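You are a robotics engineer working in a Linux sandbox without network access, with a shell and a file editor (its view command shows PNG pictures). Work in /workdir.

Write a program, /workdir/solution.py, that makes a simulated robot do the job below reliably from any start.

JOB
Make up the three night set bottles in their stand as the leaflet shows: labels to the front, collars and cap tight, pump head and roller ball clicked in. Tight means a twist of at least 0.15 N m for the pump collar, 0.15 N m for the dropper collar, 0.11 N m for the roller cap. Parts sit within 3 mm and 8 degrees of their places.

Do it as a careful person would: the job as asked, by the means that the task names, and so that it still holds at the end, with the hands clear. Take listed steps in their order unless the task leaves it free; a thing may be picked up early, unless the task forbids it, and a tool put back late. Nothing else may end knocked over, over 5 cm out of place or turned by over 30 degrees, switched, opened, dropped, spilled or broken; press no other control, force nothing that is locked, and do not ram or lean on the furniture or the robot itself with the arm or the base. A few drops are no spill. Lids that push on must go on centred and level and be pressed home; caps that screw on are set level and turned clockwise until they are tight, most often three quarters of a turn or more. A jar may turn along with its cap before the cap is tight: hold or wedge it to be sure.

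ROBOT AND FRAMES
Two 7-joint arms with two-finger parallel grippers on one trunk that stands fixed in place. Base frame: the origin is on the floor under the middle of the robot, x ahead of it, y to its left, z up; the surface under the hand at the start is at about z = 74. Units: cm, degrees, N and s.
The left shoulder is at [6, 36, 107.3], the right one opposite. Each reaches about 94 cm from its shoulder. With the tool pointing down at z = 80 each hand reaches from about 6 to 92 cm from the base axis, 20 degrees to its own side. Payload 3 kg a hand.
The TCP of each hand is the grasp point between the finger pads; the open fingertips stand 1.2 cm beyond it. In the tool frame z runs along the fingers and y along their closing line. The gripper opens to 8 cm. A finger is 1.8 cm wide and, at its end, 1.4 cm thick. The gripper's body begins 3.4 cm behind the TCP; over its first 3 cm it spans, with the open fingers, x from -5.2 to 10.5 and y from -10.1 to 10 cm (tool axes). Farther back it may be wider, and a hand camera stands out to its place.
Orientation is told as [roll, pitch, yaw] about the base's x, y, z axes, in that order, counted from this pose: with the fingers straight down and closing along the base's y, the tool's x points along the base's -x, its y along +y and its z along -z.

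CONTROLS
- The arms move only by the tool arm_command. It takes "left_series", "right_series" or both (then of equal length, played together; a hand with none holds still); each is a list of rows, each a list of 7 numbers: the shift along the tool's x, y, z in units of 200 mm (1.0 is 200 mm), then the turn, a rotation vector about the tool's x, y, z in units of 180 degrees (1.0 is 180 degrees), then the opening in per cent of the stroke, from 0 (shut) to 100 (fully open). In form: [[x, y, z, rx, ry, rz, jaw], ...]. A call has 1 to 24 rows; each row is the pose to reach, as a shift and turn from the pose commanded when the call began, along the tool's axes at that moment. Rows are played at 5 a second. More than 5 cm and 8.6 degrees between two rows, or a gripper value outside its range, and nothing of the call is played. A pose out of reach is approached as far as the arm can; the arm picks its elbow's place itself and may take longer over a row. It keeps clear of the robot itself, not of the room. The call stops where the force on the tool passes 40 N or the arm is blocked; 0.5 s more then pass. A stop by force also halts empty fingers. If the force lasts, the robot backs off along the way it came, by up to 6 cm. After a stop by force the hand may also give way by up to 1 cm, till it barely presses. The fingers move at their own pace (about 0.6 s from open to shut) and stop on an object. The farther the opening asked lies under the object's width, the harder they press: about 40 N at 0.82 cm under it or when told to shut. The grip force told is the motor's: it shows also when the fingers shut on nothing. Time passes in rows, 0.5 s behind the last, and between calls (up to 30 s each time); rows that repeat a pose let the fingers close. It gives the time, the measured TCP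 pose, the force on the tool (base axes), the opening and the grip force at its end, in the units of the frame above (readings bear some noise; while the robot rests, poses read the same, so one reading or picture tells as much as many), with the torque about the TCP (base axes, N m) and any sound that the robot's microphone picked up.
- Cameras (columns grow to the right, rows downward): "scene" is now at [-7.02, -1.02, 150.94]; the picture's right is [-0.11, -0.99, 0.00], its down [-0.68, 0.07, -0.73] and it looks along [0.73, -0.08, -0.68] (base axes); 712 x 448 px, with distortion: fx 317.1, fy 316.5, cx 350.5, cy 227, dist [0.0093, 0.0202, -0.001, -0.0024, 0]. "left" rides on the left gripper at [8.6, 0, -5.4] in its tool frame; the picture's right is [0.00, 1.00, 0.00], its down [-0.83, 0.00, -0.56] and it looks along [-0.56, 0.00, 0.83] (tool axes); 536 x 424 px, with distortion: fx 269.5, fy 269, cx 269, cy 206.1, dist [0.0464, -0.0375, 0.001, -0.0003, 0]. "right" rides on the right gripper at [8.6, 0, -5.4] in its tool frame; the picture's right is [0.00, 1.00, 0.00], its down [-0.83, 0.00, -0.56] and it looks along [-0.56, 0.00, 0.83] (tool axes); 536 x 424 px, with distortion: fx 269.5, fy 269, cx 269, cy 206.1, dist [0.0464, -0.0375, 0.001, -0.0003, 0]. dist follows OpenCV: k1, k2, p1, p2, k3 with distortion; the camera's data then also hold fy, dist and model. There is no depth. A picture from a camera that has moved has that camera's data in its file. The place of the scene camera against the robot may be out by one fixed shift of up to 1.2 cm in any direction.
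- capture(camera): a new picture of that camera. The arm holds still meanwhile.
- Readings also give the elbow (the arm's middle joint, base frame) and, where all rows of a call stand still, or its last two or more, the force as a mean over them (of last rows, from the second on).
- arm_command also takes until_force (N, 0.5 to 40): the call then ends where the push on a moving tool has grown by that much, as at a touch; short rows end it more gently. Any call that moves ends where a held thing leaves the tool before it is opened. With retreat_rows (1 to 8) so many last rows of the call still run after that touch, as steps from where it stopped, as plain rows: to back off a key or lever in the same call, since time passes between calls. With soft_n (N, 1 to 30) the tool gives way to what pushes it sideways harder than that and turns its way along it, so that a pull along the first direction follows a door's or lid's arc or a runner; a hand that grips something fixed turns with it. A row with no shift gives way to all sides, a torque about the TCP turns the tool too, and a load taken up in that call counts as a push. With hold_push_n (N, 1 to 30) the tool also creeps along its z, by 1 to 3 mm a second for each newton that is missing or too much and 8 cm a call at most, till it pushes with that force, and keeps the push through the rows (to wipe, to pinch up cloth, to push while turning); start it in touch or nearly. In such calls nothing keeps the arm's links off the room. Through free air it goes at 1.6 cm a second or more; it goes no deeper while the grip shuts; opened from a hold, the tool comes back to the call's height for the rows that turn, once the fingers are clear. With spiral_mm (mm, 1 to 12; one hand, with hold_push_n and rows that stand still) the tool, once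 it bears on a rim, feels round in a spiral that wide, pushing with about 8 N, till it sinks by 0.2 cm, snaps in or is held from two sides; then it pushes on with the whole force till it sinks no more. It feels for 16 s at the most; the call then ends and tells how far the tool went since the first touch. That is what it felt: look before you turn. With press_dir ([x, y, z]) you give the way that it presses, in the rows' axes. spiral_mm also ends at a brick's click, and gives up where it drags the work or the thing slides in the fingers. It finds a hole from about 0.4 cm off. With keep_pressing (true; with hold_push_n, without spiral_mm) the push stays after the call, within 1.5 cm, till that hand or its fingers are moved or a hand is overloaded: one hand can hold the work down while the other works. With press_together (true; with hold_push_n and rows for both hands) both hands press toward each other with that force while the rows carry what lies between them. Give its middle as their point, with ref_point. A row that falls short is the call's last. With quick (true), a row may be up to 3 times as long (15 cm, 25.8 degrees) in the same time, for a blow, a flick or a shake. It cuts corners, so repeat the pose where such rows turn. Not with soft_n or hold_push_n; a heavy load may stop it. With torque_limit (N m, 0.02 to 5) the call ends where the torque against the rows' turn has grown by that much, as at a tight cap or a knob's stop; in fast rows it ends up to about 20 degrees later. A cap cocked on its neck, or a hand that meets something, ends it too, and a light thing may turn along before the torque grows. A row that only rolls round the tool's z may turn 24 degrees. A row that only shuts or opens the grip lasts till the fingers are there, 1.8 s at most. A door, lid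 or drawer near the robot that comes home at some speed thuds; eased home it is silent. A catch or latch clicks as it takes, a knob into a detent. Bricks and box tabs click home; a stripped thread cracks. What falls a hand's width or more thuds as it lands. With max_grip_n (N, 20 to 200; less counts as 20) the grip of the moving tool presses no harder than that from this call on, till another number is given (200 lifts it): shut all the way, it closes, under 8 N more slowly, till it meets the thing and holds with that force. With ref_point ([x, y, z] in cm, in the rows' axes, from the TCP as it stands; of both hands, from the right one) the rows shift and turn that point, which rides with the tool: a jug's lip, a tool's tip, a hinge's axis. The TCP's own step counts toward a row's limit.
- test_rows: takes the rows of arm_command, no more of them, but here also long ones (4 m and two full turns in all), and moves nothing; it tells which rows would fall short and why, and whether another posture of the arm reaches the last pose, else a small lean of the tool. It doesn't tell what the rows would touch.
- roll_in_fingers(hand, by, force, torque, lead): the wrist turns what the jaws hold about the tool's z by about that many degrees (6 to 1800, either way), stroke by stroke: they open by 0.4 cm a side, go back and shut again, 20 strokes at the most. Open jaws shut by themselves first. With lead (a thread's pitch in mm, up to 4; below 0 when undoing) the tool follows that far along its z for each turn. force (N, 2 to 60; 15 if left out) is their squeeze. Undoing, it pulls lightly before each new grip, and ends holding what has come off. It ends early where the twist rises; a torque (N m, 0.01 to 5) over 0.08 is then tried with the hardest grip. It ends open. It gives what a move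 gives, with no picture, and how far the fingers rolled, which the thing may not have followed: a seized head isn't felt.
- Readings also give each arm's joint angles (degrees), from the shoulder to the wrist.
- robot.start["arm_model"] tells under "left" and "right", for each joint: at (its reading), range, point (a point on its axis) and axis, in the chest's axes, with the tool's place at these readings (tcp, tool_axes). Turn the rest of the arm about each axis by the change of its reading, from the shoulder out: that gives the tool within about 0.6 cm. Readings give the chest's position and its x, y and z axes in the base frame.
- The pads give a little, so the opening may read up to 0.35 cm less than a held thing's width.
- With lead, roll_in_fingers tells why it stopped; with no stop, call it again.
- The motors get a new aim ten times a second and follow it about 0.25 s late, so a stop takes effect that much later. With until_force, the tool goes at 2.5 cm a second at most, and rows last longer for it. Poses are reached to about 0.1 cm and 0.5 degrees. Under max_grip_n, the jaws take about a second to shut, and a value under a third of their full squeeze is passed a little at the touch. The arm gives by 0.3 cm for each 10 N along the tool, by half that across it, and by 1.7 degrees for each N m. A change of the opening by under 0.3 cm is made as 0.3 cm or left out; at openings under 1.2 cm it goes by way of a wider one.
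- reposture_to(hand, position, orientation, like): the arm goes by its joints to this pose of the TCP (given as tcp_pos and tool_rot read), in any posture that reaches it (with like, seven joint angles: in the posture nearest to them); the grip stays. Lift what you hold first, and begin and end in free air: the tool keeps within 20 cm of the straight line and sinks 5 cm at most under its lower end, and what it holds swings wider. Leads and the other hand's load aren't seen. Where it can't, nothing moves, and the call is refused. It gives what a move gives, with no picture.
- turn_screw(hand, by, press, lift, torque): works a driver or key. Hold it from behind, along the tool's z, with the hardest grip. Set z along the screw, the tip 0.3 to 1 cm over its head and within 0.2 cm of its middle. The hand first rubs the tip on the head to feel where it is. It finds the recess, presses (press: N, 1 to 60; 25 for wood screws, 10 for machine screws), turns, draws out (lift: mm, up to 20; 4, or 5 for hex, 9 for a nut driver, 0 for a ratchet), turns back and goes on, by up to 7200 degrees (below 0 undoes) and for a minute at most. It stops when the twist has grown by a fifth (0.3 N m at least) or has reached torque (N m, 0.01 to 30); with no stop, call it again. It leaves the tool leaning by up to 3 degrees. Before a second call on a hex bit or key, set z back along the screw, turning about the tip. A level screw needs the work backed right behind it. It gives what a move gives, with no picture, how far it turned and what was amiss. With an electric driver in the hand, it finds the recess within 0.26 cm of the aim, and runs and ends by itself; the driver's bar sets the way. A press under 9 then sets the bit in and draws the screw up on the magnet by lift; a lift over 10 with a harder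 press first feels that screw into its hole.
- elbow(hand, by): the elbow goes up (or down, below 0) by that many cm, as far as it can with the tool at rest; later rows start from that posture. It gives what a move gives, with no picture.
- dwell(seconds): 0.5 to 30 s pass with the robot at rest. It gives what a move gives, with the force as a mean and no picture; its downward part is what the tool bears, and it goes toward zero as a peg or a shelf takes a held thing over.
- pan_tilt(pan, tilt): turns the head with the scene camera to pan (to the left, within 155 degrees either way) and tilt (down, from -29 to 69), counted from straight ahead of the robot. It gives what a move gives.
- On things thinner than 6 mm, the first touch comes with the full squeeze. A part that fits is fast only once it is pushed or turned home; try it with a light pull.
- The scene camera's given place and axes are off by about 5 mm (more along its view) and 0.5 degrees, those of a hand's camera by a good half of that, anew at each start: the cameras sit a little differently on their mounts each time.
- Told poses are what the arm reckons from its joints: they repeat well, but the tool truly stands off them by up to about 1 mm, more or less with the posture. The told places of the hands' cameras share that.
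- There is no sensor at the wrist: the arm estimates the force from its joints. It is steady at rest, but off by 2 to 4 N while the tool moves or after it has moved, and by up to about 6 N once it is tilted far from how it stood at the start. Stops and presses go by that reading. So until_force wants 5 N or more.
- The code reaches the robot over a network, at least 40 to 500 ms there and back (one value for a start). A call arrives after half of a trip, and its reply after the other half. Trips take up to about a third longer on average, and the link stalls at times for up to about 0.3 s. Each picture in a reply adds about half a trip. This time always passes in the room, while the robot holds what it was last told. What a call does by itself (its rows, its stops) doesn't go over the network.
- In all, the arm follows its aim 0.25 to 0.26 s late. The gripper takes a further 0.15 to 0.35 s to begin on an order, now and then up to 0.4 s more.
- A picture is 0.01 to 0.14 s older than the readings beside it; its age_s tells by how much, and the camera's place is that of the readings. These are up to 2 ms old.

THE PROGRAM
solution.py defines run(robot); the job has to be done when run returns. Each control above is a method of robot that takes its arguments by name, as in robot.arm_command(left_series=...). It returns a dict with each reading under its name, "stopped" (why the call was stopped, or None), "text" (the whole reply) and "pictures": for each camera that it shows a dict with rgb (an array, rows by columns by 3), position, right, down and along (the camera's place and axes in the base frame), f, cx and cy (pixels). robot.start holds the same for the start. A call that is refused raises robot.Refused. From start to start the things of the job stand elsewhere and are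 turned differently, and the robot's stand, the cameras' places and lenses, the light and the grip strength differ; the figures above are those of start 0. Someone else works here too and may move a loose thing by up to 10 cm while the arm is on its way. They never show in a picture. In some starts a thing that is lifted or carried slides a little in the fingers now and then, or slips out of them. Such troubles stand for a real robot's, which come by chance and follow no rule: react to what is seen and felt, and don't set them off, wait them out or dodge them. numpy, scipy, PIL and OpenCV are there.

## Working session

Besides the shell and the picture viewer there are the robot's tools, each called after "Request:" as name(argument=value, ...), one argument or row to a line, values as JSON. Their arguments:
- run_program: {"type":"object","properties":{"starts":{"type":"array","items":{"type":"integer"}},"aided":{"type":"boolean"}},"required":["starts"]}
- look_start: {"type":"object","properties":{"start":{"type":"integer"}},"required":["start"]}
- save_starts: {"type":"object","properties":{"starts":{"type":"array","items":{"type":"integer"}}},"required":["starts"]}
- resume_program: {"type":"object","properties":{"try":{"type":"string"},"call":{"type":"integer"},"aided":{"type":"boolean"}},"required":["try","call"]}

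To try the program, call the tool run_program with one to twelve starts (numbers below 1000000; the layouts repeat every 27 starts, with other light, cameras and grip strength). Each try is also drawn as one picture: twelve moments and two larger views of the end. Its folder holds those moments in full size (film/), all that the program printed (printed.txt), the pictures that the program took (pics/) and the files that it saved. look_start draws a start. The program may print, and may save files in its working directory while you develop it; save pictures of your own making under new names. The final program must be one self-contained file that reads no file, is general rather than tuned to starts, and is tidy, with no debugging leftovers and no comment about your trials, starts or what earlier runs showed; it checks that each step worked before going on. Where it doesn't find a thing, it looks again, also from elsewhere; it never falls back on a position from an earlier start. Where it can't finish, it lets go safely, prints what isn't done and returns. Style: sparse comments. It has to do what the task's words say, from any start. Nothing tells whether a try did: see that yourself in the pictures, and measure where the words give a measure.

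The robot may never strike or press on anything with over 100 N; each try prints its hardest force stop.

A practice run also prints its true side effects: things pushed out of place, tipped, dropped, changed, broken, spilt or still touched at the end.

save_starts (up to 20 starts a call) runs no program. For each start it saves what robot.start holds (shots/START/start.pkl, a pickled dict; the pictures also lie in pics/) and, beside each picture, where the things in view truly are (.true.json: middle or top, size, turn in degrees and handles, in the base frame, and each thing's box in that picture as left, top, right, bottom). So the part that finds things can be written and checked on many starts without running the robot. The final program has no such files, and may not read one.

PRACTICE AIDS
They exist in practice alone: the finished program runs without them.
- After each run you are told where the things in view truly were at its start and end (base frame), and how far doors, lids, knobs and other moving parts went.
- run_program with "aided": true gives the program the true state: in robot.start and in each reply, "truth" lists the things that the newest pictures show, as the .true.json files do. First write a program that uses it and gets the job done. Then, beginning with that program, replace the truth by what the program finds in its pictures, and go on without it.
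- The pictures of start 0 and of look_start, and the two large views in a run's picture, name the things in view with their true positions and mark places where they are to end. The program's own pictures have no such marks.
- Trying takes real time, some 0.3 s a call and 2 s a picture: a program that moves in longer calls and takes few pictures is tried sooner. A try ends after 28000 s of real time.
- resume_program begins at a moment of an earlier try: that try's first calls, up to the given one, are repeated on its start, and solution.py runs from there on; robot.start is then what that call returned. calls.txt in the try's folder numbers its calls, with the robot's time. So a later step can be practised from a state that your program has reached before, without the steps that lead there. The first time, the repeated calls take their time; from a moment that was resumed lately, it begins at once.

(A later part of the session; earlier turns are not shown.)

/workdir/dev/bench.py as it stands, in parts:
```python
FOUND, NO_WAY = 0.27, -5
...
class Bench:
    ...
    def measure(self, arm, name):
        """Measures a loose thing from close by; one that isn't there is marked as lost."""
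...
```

Request:
run_program(
  starts=[90,91,92,93,94,95,96,97,98,99,100,101],
)

```text
start 90: the program ran to its end; ended at 1473 s after 999 calls; force stops 0; side effects: none; picture: runs/092_start90/film.png
truly, at the start (base frame, cm): bottle stand middle [74.7, -5.7, 75.4], turned -92.0 degrees; lotion bottle middle [81.0, 24.5, 79.4], turned -76.0 degrees; serum bottle middle [81.5, -26.2, 78.4], turned -113.0 degrees; eye gel bottle middle [81.0, 14.0, 78.0], turned -102.0 degrees; pump stem middle [81.5, 31.0, 79.8], turned -90.0 degrees; pump collar middle [74.0, 27.0, 75.3], turned -90.0 degrees; pump head middle [74.3, 17.8, 75.3], turned -20.0 degrees; dropper collar middle [74.4, -29.4, 75.3], turned -93.0 degrees; roller ball middle [74.2, -42.9, 75.7], turned -93.0 degrees; roller cap middle [78.1, -35.6, 76.0], turned -93.0 degrees; right serum tray middle [78.2, -33.6, 77.3], turned -93.0 degrees; left serum tray middle [78.0, 21.5, 78.2], turned -90.0 degrees
truly, at the end (base frame, cm): bottle stand middle [66.8, -4.7, 75.4], turned -92.0 degrees; lotion bottle middle [67.1, 1.7, 79.8], turned -90.0 degrees; serum bottle middle [66.8, -4.7, 78.8], turned -92.0 degrees; eye gel bottle middle [66.6, -10.7, 78.4], turned -92.0 degrees; pump stem middle [67.2, 1.7, 82.2], turned 52.0 degrees; dropper pipette middle [66.8, -4.7, 81.4], turned -54.0 degrees; pump collar middle [67.1, 1.7, 84.5], turned -78.0 degrees; pump head middle [66.4, 1.7, 87.2], turned -92.0 degrees; dropper collar middle [66.8, -4.7, 82.5], turned 136.0 degrees; roller cap middle [66.6, -10.7, 82.4], turned 70.0 degrees; right serum tray middle [78.2, -33.6, 77.3], turned -93.0 degrees

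start 91: the program ran to its end; ended at 1571 s after 890 calls; force stops 0; side effects: none; picture: runs/092_start91/film.png
truly, at the start (base frame, cm): bottle stand middle [76.4, -4.9, 75.4], turned -101.0 degrees; lotion bottle middle [81.0, 24.5, 79.4], turned -76.0 degrees; serum bottle middle [83.0, -25.3, 78.4], turned -111.0 degrees; eye gel bottle middle [81.0, 14.0, 78.0], turned -102.0 degrees; pump stem middle [81.5, 31.0, 79.8], turned -90.0 degrees; dropper pipette middle [83.1, -42.4, 79.2], turned -91.0 degrees; pump collar middle [74.0, 27.0, 75.3], turned -90.0 degrees; pump head middle [74.3, 17.8, 75.3], turned -20.0 degrees; dropper collar middle [75.9, -28.7, 75.3], turned -91.0 degrees; roller cap middle [79.8, -34.8, 76.0], turned -91.0 degrees; left serum tray middle [78.0, 21.5, 78.2], turned -90.0 degrees
truly, at the end (base frame, cm): bottle stand middle [68.4, -3.9, 75.4], turned -101.0 degrees; lotion bottle middle [69.7, 2.3, 79.8], turned -101.0 degrees; serum bottle middle [68.5, -3.9, 78.8], turned -103.0 degrees; eye gel bottle middle [67.3, -9.8, 78.4], turned -101.0 degrees; pump stem middle [69.8, 2.3, 82.2], turned -51.0 degrees; dropper pipette middle [68.5, -3.9, 81.4], turned -62.0 degrees; pump collar middle [69.7, 2.3, 84.5], turned -130.0 degrees; pump head middle [69.1, 2.4, 87.2], turned -101.0 degrees; dropper collar middle [68.5, -3.9, 82.5], turned 116.0 degrees; roller cap middle [67.3, -9.8, 82.4], turned 123.0 degrees

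start 92: the program ran to its end; ended at 2470 s after 1837 calls; force stops 0; side effects: none; picture: runs/092_start92/film.png
truly, at the start (base frame, cm): bottle stand middle [78.2, 4.2, 75.4], turned -86.0 degrees; lotion bottle middle [81.0, 34.5, 79.4], turned -76.0 degrees; serum bottle middle [80.8, -14.3, 78.4], turned -109.0 degrees; eye gel bottle middle [81.0, 24.0, 78.0], turned -102.0 degrees; pump stem middle [81.5, 41.0, 79.8], turned -90.0 degrees; dropper pipette middle [81.5, -31.3, 79.2], turned -89.0 degrees; pump collar middle [74.0, 37.0, 75.3], turned -90.0 degrees; pump head middle [74.2, 27.8, 75.3], turned -20.0 degrees; dropper collar middle [73.9, -17.9, 75.3], turned -89.0 degrees; roller ball middle [74.5, -31.4, 75.7], turned -89.0 degrees; roller cap middle [77.9, -23.8, 76.0], turned -89.0 degrees; right serum tray middle [77.9, -21.8, 77.3], turned -89.0 degrees
truly, at the end (base frame, cm): bottle stand middle [71.3, 4.2, 75.4], turned -86.0 degrees; lotion bottle middle [70.8, 10.6, 79.8], turned -86.0 degrees; serum bottle middle [71.3, 4.2, 78.8], turned -87.0 degrees; eye gel bottle middle [71.7, -1.7, 78.4], turned -87.0 degrees; pump stem middle [70.9, 10.6, 82.2], turned -67.0 degrees; dropper pipette middle [71.2, 4.3, 81.4], turned -33.0 degrees; pump collar middle [70.8, 10.6, 84.5], turned 17.0 degrees; pump head middle [70.1, 10.5, 87.2], turned -87.0 degrees; dropper collar middle [71.3, 4.2, 82.5], turned 145.0 degrees; roller cap middle [71.7, -1.7, 82.4], turned 65.0 degrees; left serum tray middle [78.0, 31.5, 78.2], turned -90.0 degrees
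the pump collar doesn't find its thread
the pump head has moved
the pump head is no longer where it was

start 93: the program ran to its end; ended at 830 s after 431 calls; force stops 0; side effects: none; picture: runs/092_start93/film.png
truly, at the start (base frame, cm): bottle stand middle [75.0, 5.0, 75.4], turned -90.0 degrees; lotion bottle middle [76.0, 34.5, 79.4], turned -76.0 degrees; serum bottle middle [78.6, -15.3, 78.4], turned -113.0 degrees; eye gel bottle middle [76.0, 24.0, 78.0], turned -102.0 degrees; pump stem middle [76.5, 41.0, 79.8], turned -90.0 degrees; dropper pipette middle [78.4, -32.3, 79.2], turned -93.0 degrees; pump collar middle [69.0, 37.0, 75.3], turned -90.0 degrees; pump head middle [69.3, 27.8, 75.3], turned -20.0 degrees; dropper collar middle [71.5, -18.5, 75.3], turned -93.0 degrees; roller ball middle [71.4, -32.0, 75.7], turned -93.0 degrees; roller cap middle [75.2, -24.7, 76.0], turned -93.0 degrees; right serum tray middle [75.3, -22.7, 77.3], turned -93.0 degrees; left serum tray middle [73.0, 31.5, 78.2], turned -90.0 degrees
truly, at the end (base frame, cm): bottle stand middle [71.1, 4.1, 75.4], turned -91.0 degrees; lotion bottle middle [71.2, 10.6, 79.8], turned -92.0 degrees; serum bottle middle [71.1, 4.2, 78.8], turned -91.0 degrees; eye gel bottle middle [71.0, -1.8, 78.4], turned -89.0 degrees; dropper pipette middle [78.4, -32.3, 79.2], turned -93.0 degrees; pump collar middle [71.2, 10.6, 84.5], turned 67.0 degrees; pump head middle [76.2, 35.0, 75.3], turned 3.0 degrees; dropper collar middle [71.5, -18.5, 75.3], turned -93.0 degrees; roller ball middle [71.4, -32.0, 75.7], turned -93.0 degrees; roller cap middle [75.2, -24.7, 76.0], turned -93.0 degrees; left serum tray middle [73.0, 31.5, 78.2], turned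 -90.0 degrees
the pump head has moved
the pump head is no longer where it was
the pump head is out of reach
the pump head is out of reach
the pump head is out of reach
the pump head is out of reach
Not done: pump head, pipette, dropper collar, roller ball, roller cap

start 94: the program ran to its end; ended at 2064 s after 1356 calls; force stops 0; side effects: none; picture: runs/092_start94/film.png
truly, at the start (base frame, cm): bottle stand middle [72.2, 5.5, 75.4], turned -86.0 degrees; lotion bottle middle [76.0, 34.5, 79.4], turned -76.0 degrees; serum bottle middle [75.9, -15.3, 78.4], turned -97.0 degrees; eye gel bottle middle [76.0, 24.0, 78.0], turned -102.0 degrees; pump stem middle [76.5, 41.0, 79.8], turned -90.0 degrees; dropper pipette middle [80.3, -31.7, 79.2], turned -77.0 degrees; pump collar middle [69.0, 37.0, 75.3], turned -90.0 degrees; pump head middle [69.3, 27.8, 75.3], turned -20.0 degrees; dropper collar middle [69.9, -20.3, 75.3], turned -77.0 degrees; roller ball middle [73.5, -33.3, 75.7], turned -77.0 degrees; roller cap middle [75.2, -25.2, 76.0], turned -77.0 degrees; right serum tray middle [74.7, -23.2, 77.3], turned -77.0 degrees
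truly, at the end (base frame, cm): bottle stand middle [72.2, 5.5, 75.4], turned -86.0 degrees; lotion bottle middle [71.7, 11.9, 79.8], turned -87.0 degrees; serum bottle middle [72.2, 5.5, 78.8], turned -86.0 degrees; eye gel bottle middle [72.6, -0.4, 78.4], turned -86.0 degrees; pump stem middle [71.9, 11.9, 82.2], turned 31.0 degrees; dropper pipette middle [72.2, 5.6, 81.4], turned -29.0 degrees; pump collar middle [71.7, 11.9, 84.5], turned 45.0 degrees; pump head middle [71.1, 11.9, 87.2], turned -86.0 degrees; dropper collar middle [72.2, 5.5, 82.5], turned 159.0 degrees; roller cap middle [72.6, -0.4, 82.4], turned 67.0 degrees; left serum tray middle [73.0, 31.5, 78.2], turned -90.0 degrees

start 95: the program ran to its end; ended at 1496 s after 792 calls; force stops 0; side effects: none; picture: runs/092_start95/film.png
truly, at the start (base frame, cm): bottle stand middle [72.0, -9.2, 75.4], turned -91.0 degrees; lotion bottle middle [76.0, 19.5, 79.4], turned -76.0 degrees; serum bottle middle [79.0, -29.2, 78.4], turned -116.0 degrees; eye gel bottle middle [76.0, 9.0, 78.0], turned -102.0 degrees; pump stem middle [76.5, 26.0, 79.8], turned -90.0 degrees; dropper pipette middle [77.8, -46.2, 79.2], turned -96.0 degrees; pump collar middle [69.0, 22.0, 75.3], turned -90.0 degrees; pump head middle [69.2, 12.8, 75.3], turned -20.0 degrees; dropper collar middle [71.7, -32.0, 75.3], turned -96.0 degrees; roller ball middle [70.8, -45.5, 75.7], turned -96.0 degrees; roller cap middle [75.1, -38.4, 76.0], turned -96.0 degrees; left serum tray middle [73.0, 16.5, 78.2], turned -90.0 degrees
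truly, at the end (base frame, cm): bottle stand middle [64.2, -8.2, 75.4], turned -91.0 degrees; lotion bottle middle [64.3, -1.8, 79.8], turned -90.0 degrees; serum bottle middle [64.1, -8.2, 78.8], turned -92.0 degrees; eye gel bottle middle [64.0, -14.2, 78.4], turned -91.0 degrees; pump stem middle [64.4, -1.8, 82.2], turned 123.0 degrees; dropper pipette middle [64.1, -8.2, 81.4], turned -45.0 degrees; pump collar middle [64.3, -1.8, 84.5], turned 60.0 degrees; pump head middle [63.6, -1.8, 87.2], turned -92.0 degrees; dropper collar middle [64.1, -8.2, 82.5], turned 134.0 degrees; roller cap middle [64.0, -14.2, 82.4], turned 144.0 degrees; right serum tray middle [75.3, -36.4, 77.3], turned -96.0 degrees

start 96: the program ran to its end; ended at 1409 s after 840 calls; force stops 0; side effects: none; picture: runs/092_start96/film.png
truly, at the start (base frame, cm): bottle stand middle [74.3, 4.5, 75.4], turned -87.0 degrees; lotion bottle middle [75.6, 33.3, 79.4], turned -74.0 degrees; serum bottle middle [77.7, -14.8, 78.4], turned -108.0 degrees; eye gel bottle middle [75.9, 22.8, 78.0], turned -100.0 degrees; pump stem middle [75.8, 39.8, 79.8], turned -88.0 degrees; dropper pipette middle [78.9, -31.8, 79.2], turned -88.0 degrees; pump collar middle [68.5, 35.5, 75.3], turned -88.0 degrees; pump head middle [69.0, 26.3, 75.3], turned -18.0 degrees; dropper collar middle [70.9, -18.6, 75.3], turned -88.0 degrees; roller ball middle [71.9, -32.1, 75.7], turned -88.0 degrees; roller cap middle [75.1, -24.4, 76.0], turned -88.0 degrees; right serum tray middle [75.0, -22.4, 77.3], turned -88.0 degrees; left serum tray middle [72.7, 30.2, 78.2], turned -88.0 degrees
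truly, at the end (base frame, cm): bottle stand middle [71.3, 3.6, 75.4], turned -87.0 degrees; lotion bottle middle [71.0, 10.0, 79.8], turned -87.0 degrees; serum bottle middle [71.3, 3.6, 78.8], turned -89.0 degrees; eye gel bottle middle [71.6, -2.5, 78.4], turned -87.0 degrees; pump stem middle [71.1, 10.0, 82.2], turned -147.0 degrees; dropper pipette middle [71.3, 3.5, 81.4], turned -38.0 degrees; pump collar middle [71.0, 10.0, 84.5], turned 138.0 degrees; pump head middle [70.4, 10.0, 87.2], turned -90.0 degrees; dropper collar middle [71.3, 3.6, 82.5], turned 147.0 degrees; roller cap middle [71.6, -2.5, 82.4], turned 50.0 degrees; left serum tray middle [72.7, 30.2, 78.2], turned -88.0 degrees

start 97: the program ran to its end; ended at 1451 s after 903 calls; force stops 0; side effects: none; picture: runs/092_start97/film.png
truly, at the start (base frame, cm): bottle stand middle [72.2, 0.3, 75.4], turned -88.0 degrees; lotion bottle middle [76.0, 29.5, 79.4], turned -76.0 degrees; serum bottle middle [76.1, -20.0, 78.4], turned -103.0 degrees; eye gel bottle middle [76.0, 19.0, 78.0], turned -102.0 degrees; pump stem middle [76.5, 36.0, 79.8], turned -90.0 degrees; dropper pipette middle [78.7, -36.8, 79.2], turned -83.0 degrees; pump collar middle [69.0, 32.0, 75.3], turned -90.0 degrees; pump head middle [69.2, 22.8, 75.3], turned -20.0 degrees; dropper collar middle [69.6, -24.4, 75.3], turned -83.0 degrees; roller ball middle [71.8, -37.7, 75.7], turned -83.0 degrees; roller cap middle [74.3, -29.8, 76.0], turned -83.0 degrees; right serum tray middle [74.1, -27.8, 77.3], turned -83.0 degrees; left serum tray middle [73.0, 26.5, 78.2], turned -90.0 degrees
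truly, at the end (base frame, cm): bottle stand middle [70.3, 1.3, 75.4], turned -88.0 degrees; lotion bottle middle [70.0, 7.7, 79.8], turned -88.0 degrees; serum bottle middle [70.3, 1.3, 78.8], turned -90.0 degrees; eye gel bottle middle [70.5, -4.7, 78.4], turned -88.0 degrees; pump stem middle [70.1, 7.7, 82.2], turned -59.0 degrees; dropper pipette middle [70.3, 1.3, 81.4], turned -123.0 degrees; pump collar middle [70.0, 7.7, 84.5], turned 34.0 degrees; pump head middle [69.3, 7.6, 87.2], turned -88.0 degrees; dropper collar middle [70.3, 1.3, 82.5], turned 159.0 degrees; roller cap middle [70.5, -4.7, 82.4], turned 54.0 degrees; left serum tray middle [73.0, 26.5, 78.2], turned -90.0 degrees; right serum tray middle [74.1, -27.8, 77.3], turned -83.0 degrees

start 98: the program ran to its end; ended at 634 s after 304 calls; force stops 0; side effects: none; picture: runs/092_start98/film.png
truly, at the start (base frame, cm): bottle stand middle [72.3, -5.4, 75.4], turned -83.0 degrees; lotion bottle middle [76.0, 24.5, 79.4], turned -76.0 degrees; serum bottle middle [78.6, -27.9, 78.4], turned -118.0 degrees; eye gel bottle middle [76.0, 14.0, 78.0], turned -102.0 degrees; pump stem middle [76.5, 31.0, 79.8], turned -90.0 degrees; dropper pipette middle [76.7, -44.8, 79.2], turned -98.0 degrees; pump collar middle [69.0, 27.0, 75.3], turned -90.0 degrees; pump head middle [69.3, 17.8, 75.3], turned -20.0 degrees; dropper collar middle [71.2, -30.4, 75.3], turned -98.0 degrees; roller ball middle [69.8, -43.8, 75.7], turned -98.0 degrees; roller cap middle [74.3, -36.9, 76.0], turned -98.0 degrees; left serum tray middle [73.0, 21.5, 78.2], turned -90.0 degrees; right serum tray middle [74.6, -34.9, 77.3], turned -98.0 degrees
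truly, at the end (base frame, cm): bottle stand middle [66.3, -4.3, 75.4], turned -83.0 degrees; lotion bottle middle [65.5, 2.1, 79.8], turned -83.0 degrees; serum bottle middle [66.3, -4.3, 78.8], turned -85.0 degrees; eye gel bottle middle [67.0, -10.3, 78.4], turned -83.0 degrees; pump stem middle [65.6, 2.1, 83.1], turned -82.0 degrees; dropper pipette middle [76.7, -44.8, 79.2], turned -98.0 degrees; pump collar middle [69.0, 26.9, 75.3], turned -90.0 degrees; pump head middle [69.3, 17.7, 75.3], turned -20.0 degrees; dropper collar middle [71.2, -30.4, 75.3], turned -98.0 degrees; roller ball middle [69.8, -43.8, 75.7], turned -98.0 degrees; roller cap middle [74.3, -36.9, 76.0], turned -98.0 degrees; right serum tray middle [74.6, -34.9, 77.3], turned -98.0 degrees
the pump stem is no longer where it was
the pump collar is no longer where it was
the pump collar is no longer where it was
the pump collar is no longer where it was
the pump collar is no longer where it was
the pump collar is no longer where it was
the pump collar is no longer where it was
Not done: pump collar, pump head, pipette, dropper collar, roller ball, roller cap

start 99: the program ran to its end; ended at 1440 s after 812 calls; force stops 0; side effects: none; picture: runs/092_start99/film.png
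truly, at the start (base frame, cm): bottle stand middle [72.6, -11.2, 75.4], turned -90.0 degrees; lotion bottle middle [75.7, 17.8, 79.4], turned -76.0 degrees; serum bottle middle [77.1, -30.4, 78.4], turned -108.0 degrees; eye gel bottle middle [75.7, 7.3, 78.0], turned -102.0 degrees; pump stem middle [76.2, 24.3, 79.8], turned -90.0 degrees; dropper pipette middle [78.3, -47.4, 79.2], turned -88.0 degrees; pump collar middle [68.7, 20.3, 75.3], turned -90.0 degrees; pump head middle [68.9, 11.1, 75.3], turned -20.0 degrees; dropper collar middle [70.2, -34.2, 75.3], turned -88.0 degrees; roller ball middle [71.3, -47.7, 75.7], turned -88.0 degrees; roller cap middle [74.5, -40.0, 76.0], turned -88.0 degrees; left serum tray middle [72.7, 14.8, 78.2], turned -90.0 degrees
truly, at the end (base frame, cm): bottle stand middle [60.8, -9.9, 75.4], turned -88.0 degrees; lotion bottle middle [60.5, -3.5, 79.8], turned -88.0 degrees; serum bottle middle [60.8, -9.9, 78.8], turned -89.0 degrees; eye gel bottle middle [61.0, -15.9, 78.4], turned -88.0 degrees; pump stem middle [60.6, -3.5, 82.2], turned -148.0 degrees; dropper pipette middle [60.8, -9.9, 81.4], turned -130.0 degrees; pump collar middle [60.5, -3.5, 84.5], turned 120.0 degrees; pump head middle [59.9, -3.5, 87.2], turned -90.0 degrees; dropper collar middle [60.8, -9.9, 82.5], turned 126.0 degrees; roller cap middle [61.0, -15.9, 82.4], turned 64.0 degrees; right serum tray middle [74.4, -38.0, 77.3], turned -88.0 degrees

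start 100: the program ran to its end; ended at 1459 s after 831 calls; force stops 0; side effects: none; picture: runs/092_start100/film.png
truly, at the start (base frame, cm): bottle stand middle [75.0, 0.0, 75.4], turned -90.0 degrees; lotion bottle middle [77.5, 28.5, 79.4], turned -79.0 degrees; serum bottle middle [76.4, -19.4, 78.4], turned -113.0 degrees; eye gel bottle middle [76.9, 18.0, 78.0], turned -105.0 degrees; pump stem middle [78.3, 34.9, 79.8], turned -93.0 degrees; dropper pipette middle [75.9, -36.4, 79.2], turned -93.0 degrees; pump collar middle [70.6, 31.3, 75.3], turned -93.0 degrees; pump head middle [70.3, 22.1, 75.3], turned -23.0 degrees; dropper collar middle [69.2, -22.5, 75.3], turned -93.0 degrees; roller ball middle [68.9, -36.0, 75.7], turned -93.0 degrees; roller cap middle [72.9, -28.7, 76.0], turned -93.0 degrees; right serum tray middle [73.0, -26.7, 77.3], turned -93.0 degrees; left serum tray middle [74.3, 25.6, 78.2], turned -93.0 degrees
truly, at the end (base frame, cm): bottle stand middle [70.1, 0.0, 75.4], turned -90.0 degrees; lotion bottle middle [70.0, 6.3, 79.8], turned -90.0 degrees; serum bottle middle [70.1, 0.0, 78.8], turned -90.0 degrees; eye gel bottle middle [70.1, -6.0, 78.4], turned -90.0 degrees; dropper pipette middle [70.1, -0.1, 81.4], turned -37.0 degrees; pump collar middle [70.0, 6.3, 84.5], turned 9.0 degrees; pump head middle [69.3, 6.3, 87.2], turned -88.0 degrees; dropper collar middle [70.1, 0.0, 82.5], turned 138.0 degrees; roller cap middle [70.1, -6.0, 82.4], turned 58.0 degrees; right serum tray middle [73.0, -26.7, 77.3], turned -93.0 degrees; left serum tray middle [74.3, 25.6, 78.2], turned -93.0 degrees

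start 101: the program ran to its end; ended at 1536 s after 1014 calls; force stops 0; side effects: none; picture: runs/092_start101/film.png
truly, at the start (base frame, cm): bottle stand middle [72.0, 0.3, 75.4], turned -93.0 degrees; lotion bottle middle [76.0, 29.5, 79.4], turned -76.0 degrees; serum bottle middle [78.4, -19.2, 78.4], turned -117.0 degrees; eye gel bottle middle [76.0, 19.0, 78.0], turned -102.0 degrees; pump stem middle [76.5, 36.0, 79.8], turned -90.0 degrees; dropper pipette middle [76.9, -36.1, 79.2], turned -97.0 degrees; pump collar middle [69.0, 32.0, 75.3], turned -90.0 degrees; pump head middle [69.3, 22.8, 75.3], turned -20.0 degrees; dropper collar middle [71.0, -21.8, 75.3], turned -97.0 degrees; roller ball middle [69.9, -35.3, 75.7], turned -97.0 degrees; roller cap middle [74.3, -28.3, 76.0], turned -97.0 degrees; left serum tray middle [73.0, 26.5, 78.2], turned -90.0 degrees; right serum tray middle [74.5, -26.3, 77.3], turned -97.0 degrees
truly, at the end (base frame, cm): bottle stand middle [72.0, 0.3, 75.4], turned -94.0 degrees; lotion bottle middle [72.4, 6.7, 79.8], turned -92.0 degrees; serum bottle middle [72.0, 0.3, 78.8], turned -94.0 degrees; eye gel bottle middle [71.6, -5.6, 78.4], turned -95.0 degrees; pump stem middle [72.5, 6.7, 82.2], turned 129.0 degrees; dropper pipette middle [72.0, 0.3, 81.4], turned -59.0 degrees; pump collar middle [72.4, 6.7, 84.5], turned 2.0 degrees; pump head middle [71.7, 6.8, 87.2], turned -94.0 degrees; dropper collar middle [72.0, 0.3, 82.5], turned 129.0 degrees; roller cap middle [71.6, -5.6, 82.4], turned 154.0 degrees; left serum tray middle [73.0, 26.5, 78.2], turned -90.0 degrees; right serum tray middle [74.5, -26.3, 77.3], turned -97.0 degrees
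the roller cap has moved
the roller cap is no longer where it was
```

```bash
cd /workdir
ls runs/092_start98 runs/092_start98/pics | head -20; ls runs/092_start98/pics | wc -l; grep capture runs/092_start98/calls.txt | tail -42 | cut -d' ' -f1 | tr '\n' ' '; ls runs/092_start98/pics | tail -8; cat runs/092_start98/pics/$(ls runs/092_start98/pics | grep json | tail -1) | head -c 700
```

```text
runs/092_start98:
calls.txt
film
film.png
pics
printed.txt
solution.py

runs/092_start98/pics:
000_left.json
000_left.png
000_right.json
000_right.png
000_scene.json
000_scene.png
004_scene.json
004_scene.png
006_right.json
006_right.png
009_right.json
232
221 223 225 227 229 231 233 235 237 239 241 243 245 247 249 251 253 255 257 259 261 263 265 267 269 271 273 275 277 279 281 283 285 287 289 291 293 295 297 299 301 303 342_left.json
342_left.png
344_left.json
344_left.png
346_left.json
346_left.png
348_left.json
348_left.png
{"position": [61.94, 25.02, 90.19], "right": [-0.2623, 0.965, -0.0], "down": [0.7981, 0.217, 0.5621], "along": [0.5425, 0.1475, -0.827], "f": 269.5, "cx": 269.0, "cy": 206.1, "fy": 269.0, "dist": [0.0464, -0.0375, 0.001, -0.0003, 0], "model": "radial", "age_s": 0.044}
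```

View /workdir/runs/092_start98/film.png

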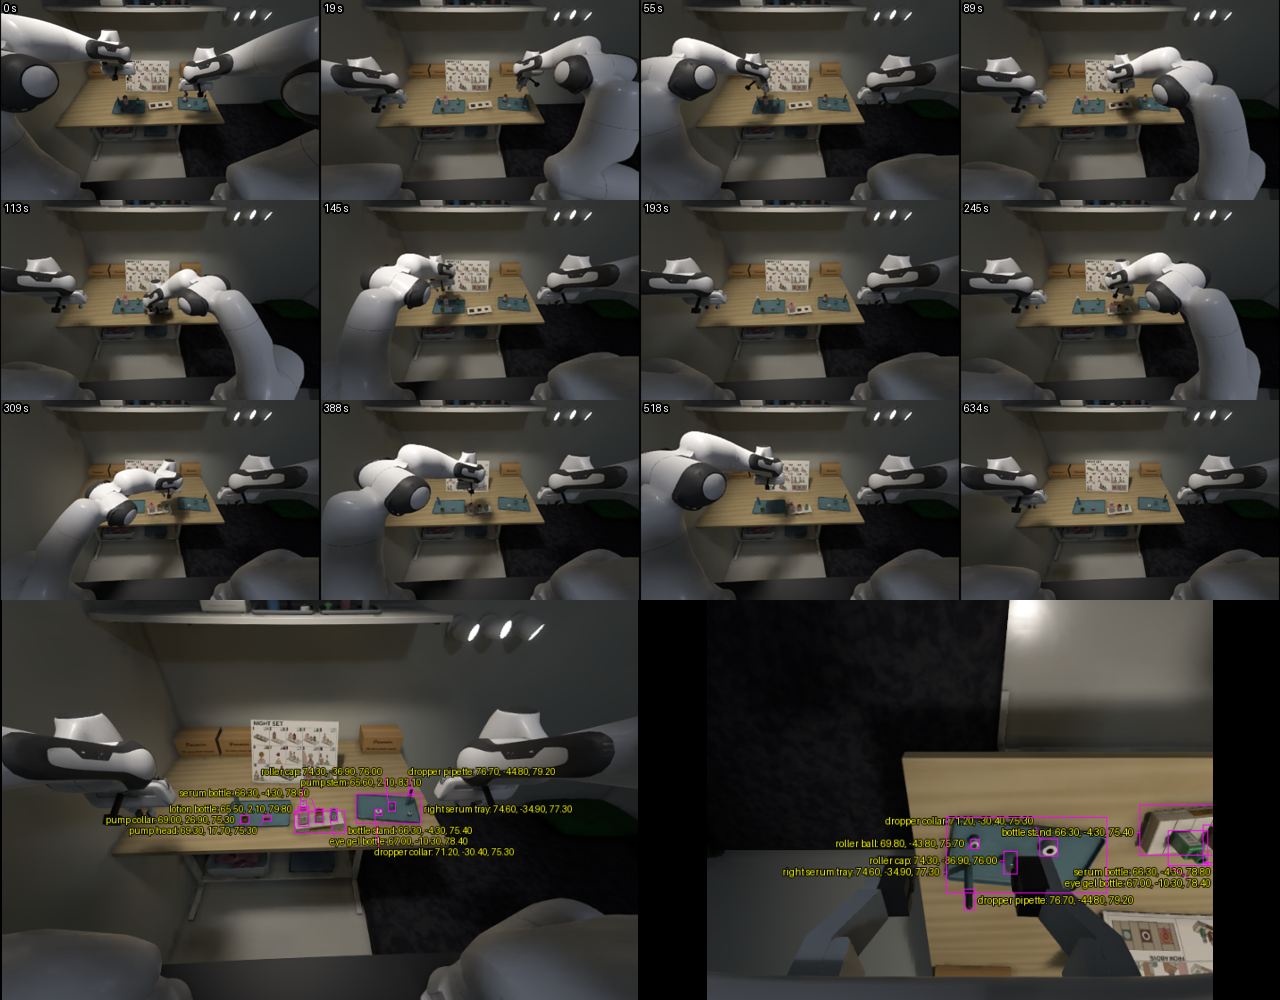

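```bash
cd /workdir; ls; ls dev; wc -l dev/*.py | tail -60
```

```text
__pycache__
dev
m.png
m2.png
m3.png
pics
runs
shots
solution.py
start0
tab.py
toy
a1.py
a2.py
a3.py
a4.py
arm.py
bench.py
bench_089.py
build.sh
calib.py
core.py
data.py
dbg.py
dims.pkl
drops.pkl
exp1.py
exp2.py
exp3.py
exp4.py
exp5.py
exp6.py
exp7.py
exp8.py
find.py
fitdims.py
fl.sh
h1.py
h2.py
h3.py
head5.py
head6.py
job.py
job_089.py
lg.sh
lib0.py
lv.py
mk.sh
mkres.py
mont.py
mounts.pkl
obs.py
obs2.py
obs3.py
off.py
old
r069.npy
r069.pkl
replay.py
res.py
s.sh
s1.py
s2.py
s3.py
s4.py
s5.py
s6.py
shapes.py
shapes_089.py
shp.py
sl.sh
t1.py
t10.py
t11.py
t12.py
t13.py
t14.py
t15.py
t16.py
t17.py
t18.py
t19.py
t2.py
t20.py
t21.py
t22.py
t23.py
t24.py
t25.py
t26.py
t27.py
t28.py
t29.py
t3.py
t30.py
t31.py
t32.py
t33.py
t34.py
t35.py
t36.py
t4.py
t5.py
t6.py
t7.py
t8.py
t9.py
tr.py
x1.py
x10.py
x11.py
x12.py
x13.py
x14.py
x15.py
x16.py
x17.py
x18.py
x19.py
x2.py
x20.py
x21.py
x22.py
x3.py
x4.py
x5.py
x6.py
x7.py
x8.py
x9.py
    13 dev/t1.py
    16 dev/t10.py
    11 dev/t11.py
    34 dev/t12.py
     7 dev/t13.py
    10 dev/t14.py
     9 dev/t15.py
    22 dev/t16.py
    10 dev/t17.py
    55 dev/t18.py
    12 dev/t19.py
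    32 dev/t2.py
     9 dev/t20.py
     6 dev/t21.py
    27 dev/t22.py
    25 dev/t23.py
    16 dev/t24.py
    21 dev/t25.py
    20 dev/t26.py
    22 dev/t27.py
    25 dev/t28.py
    13 dev/t29.py
    26 dev/t3.py
    32 dev/t30.py
    14 dev/t31.py
    38 dev/t32.py
    37 dev/t33.py
    15 dev/t34.py
     7 dev/t35.py
    22 dev/t36.py
    12 dev/t4.py
    41 dev/t5.py
     8 dev/t6.py
    25 dev/t7.py
    16 dev/t8.py
    10 dev/t9.py
     8 dev/tr.py
    38 dev/x1.py
    10 dev/x10.py
    20 dev/x11.py
    20 dev/x12.py
    17 dev/x13.py
    10 dev/x14.py
    19 dev/x15.py
    29 dev/x16.py
    24 dev/x17.py
    14 dev/x18.py
    19 dev/x19.py
    37 dev/x2.py
    32 dev/x20.py
    33 dev/x21.py
    15 dev/x22.py
    38 dev/x3.py
    36 dev/x4.py
    41 dev/x5.py
    46 dev/x6.py
    35 dev/x7.py
    25 dev/x8.py
    45 dev/x9.py
  5446 total
```

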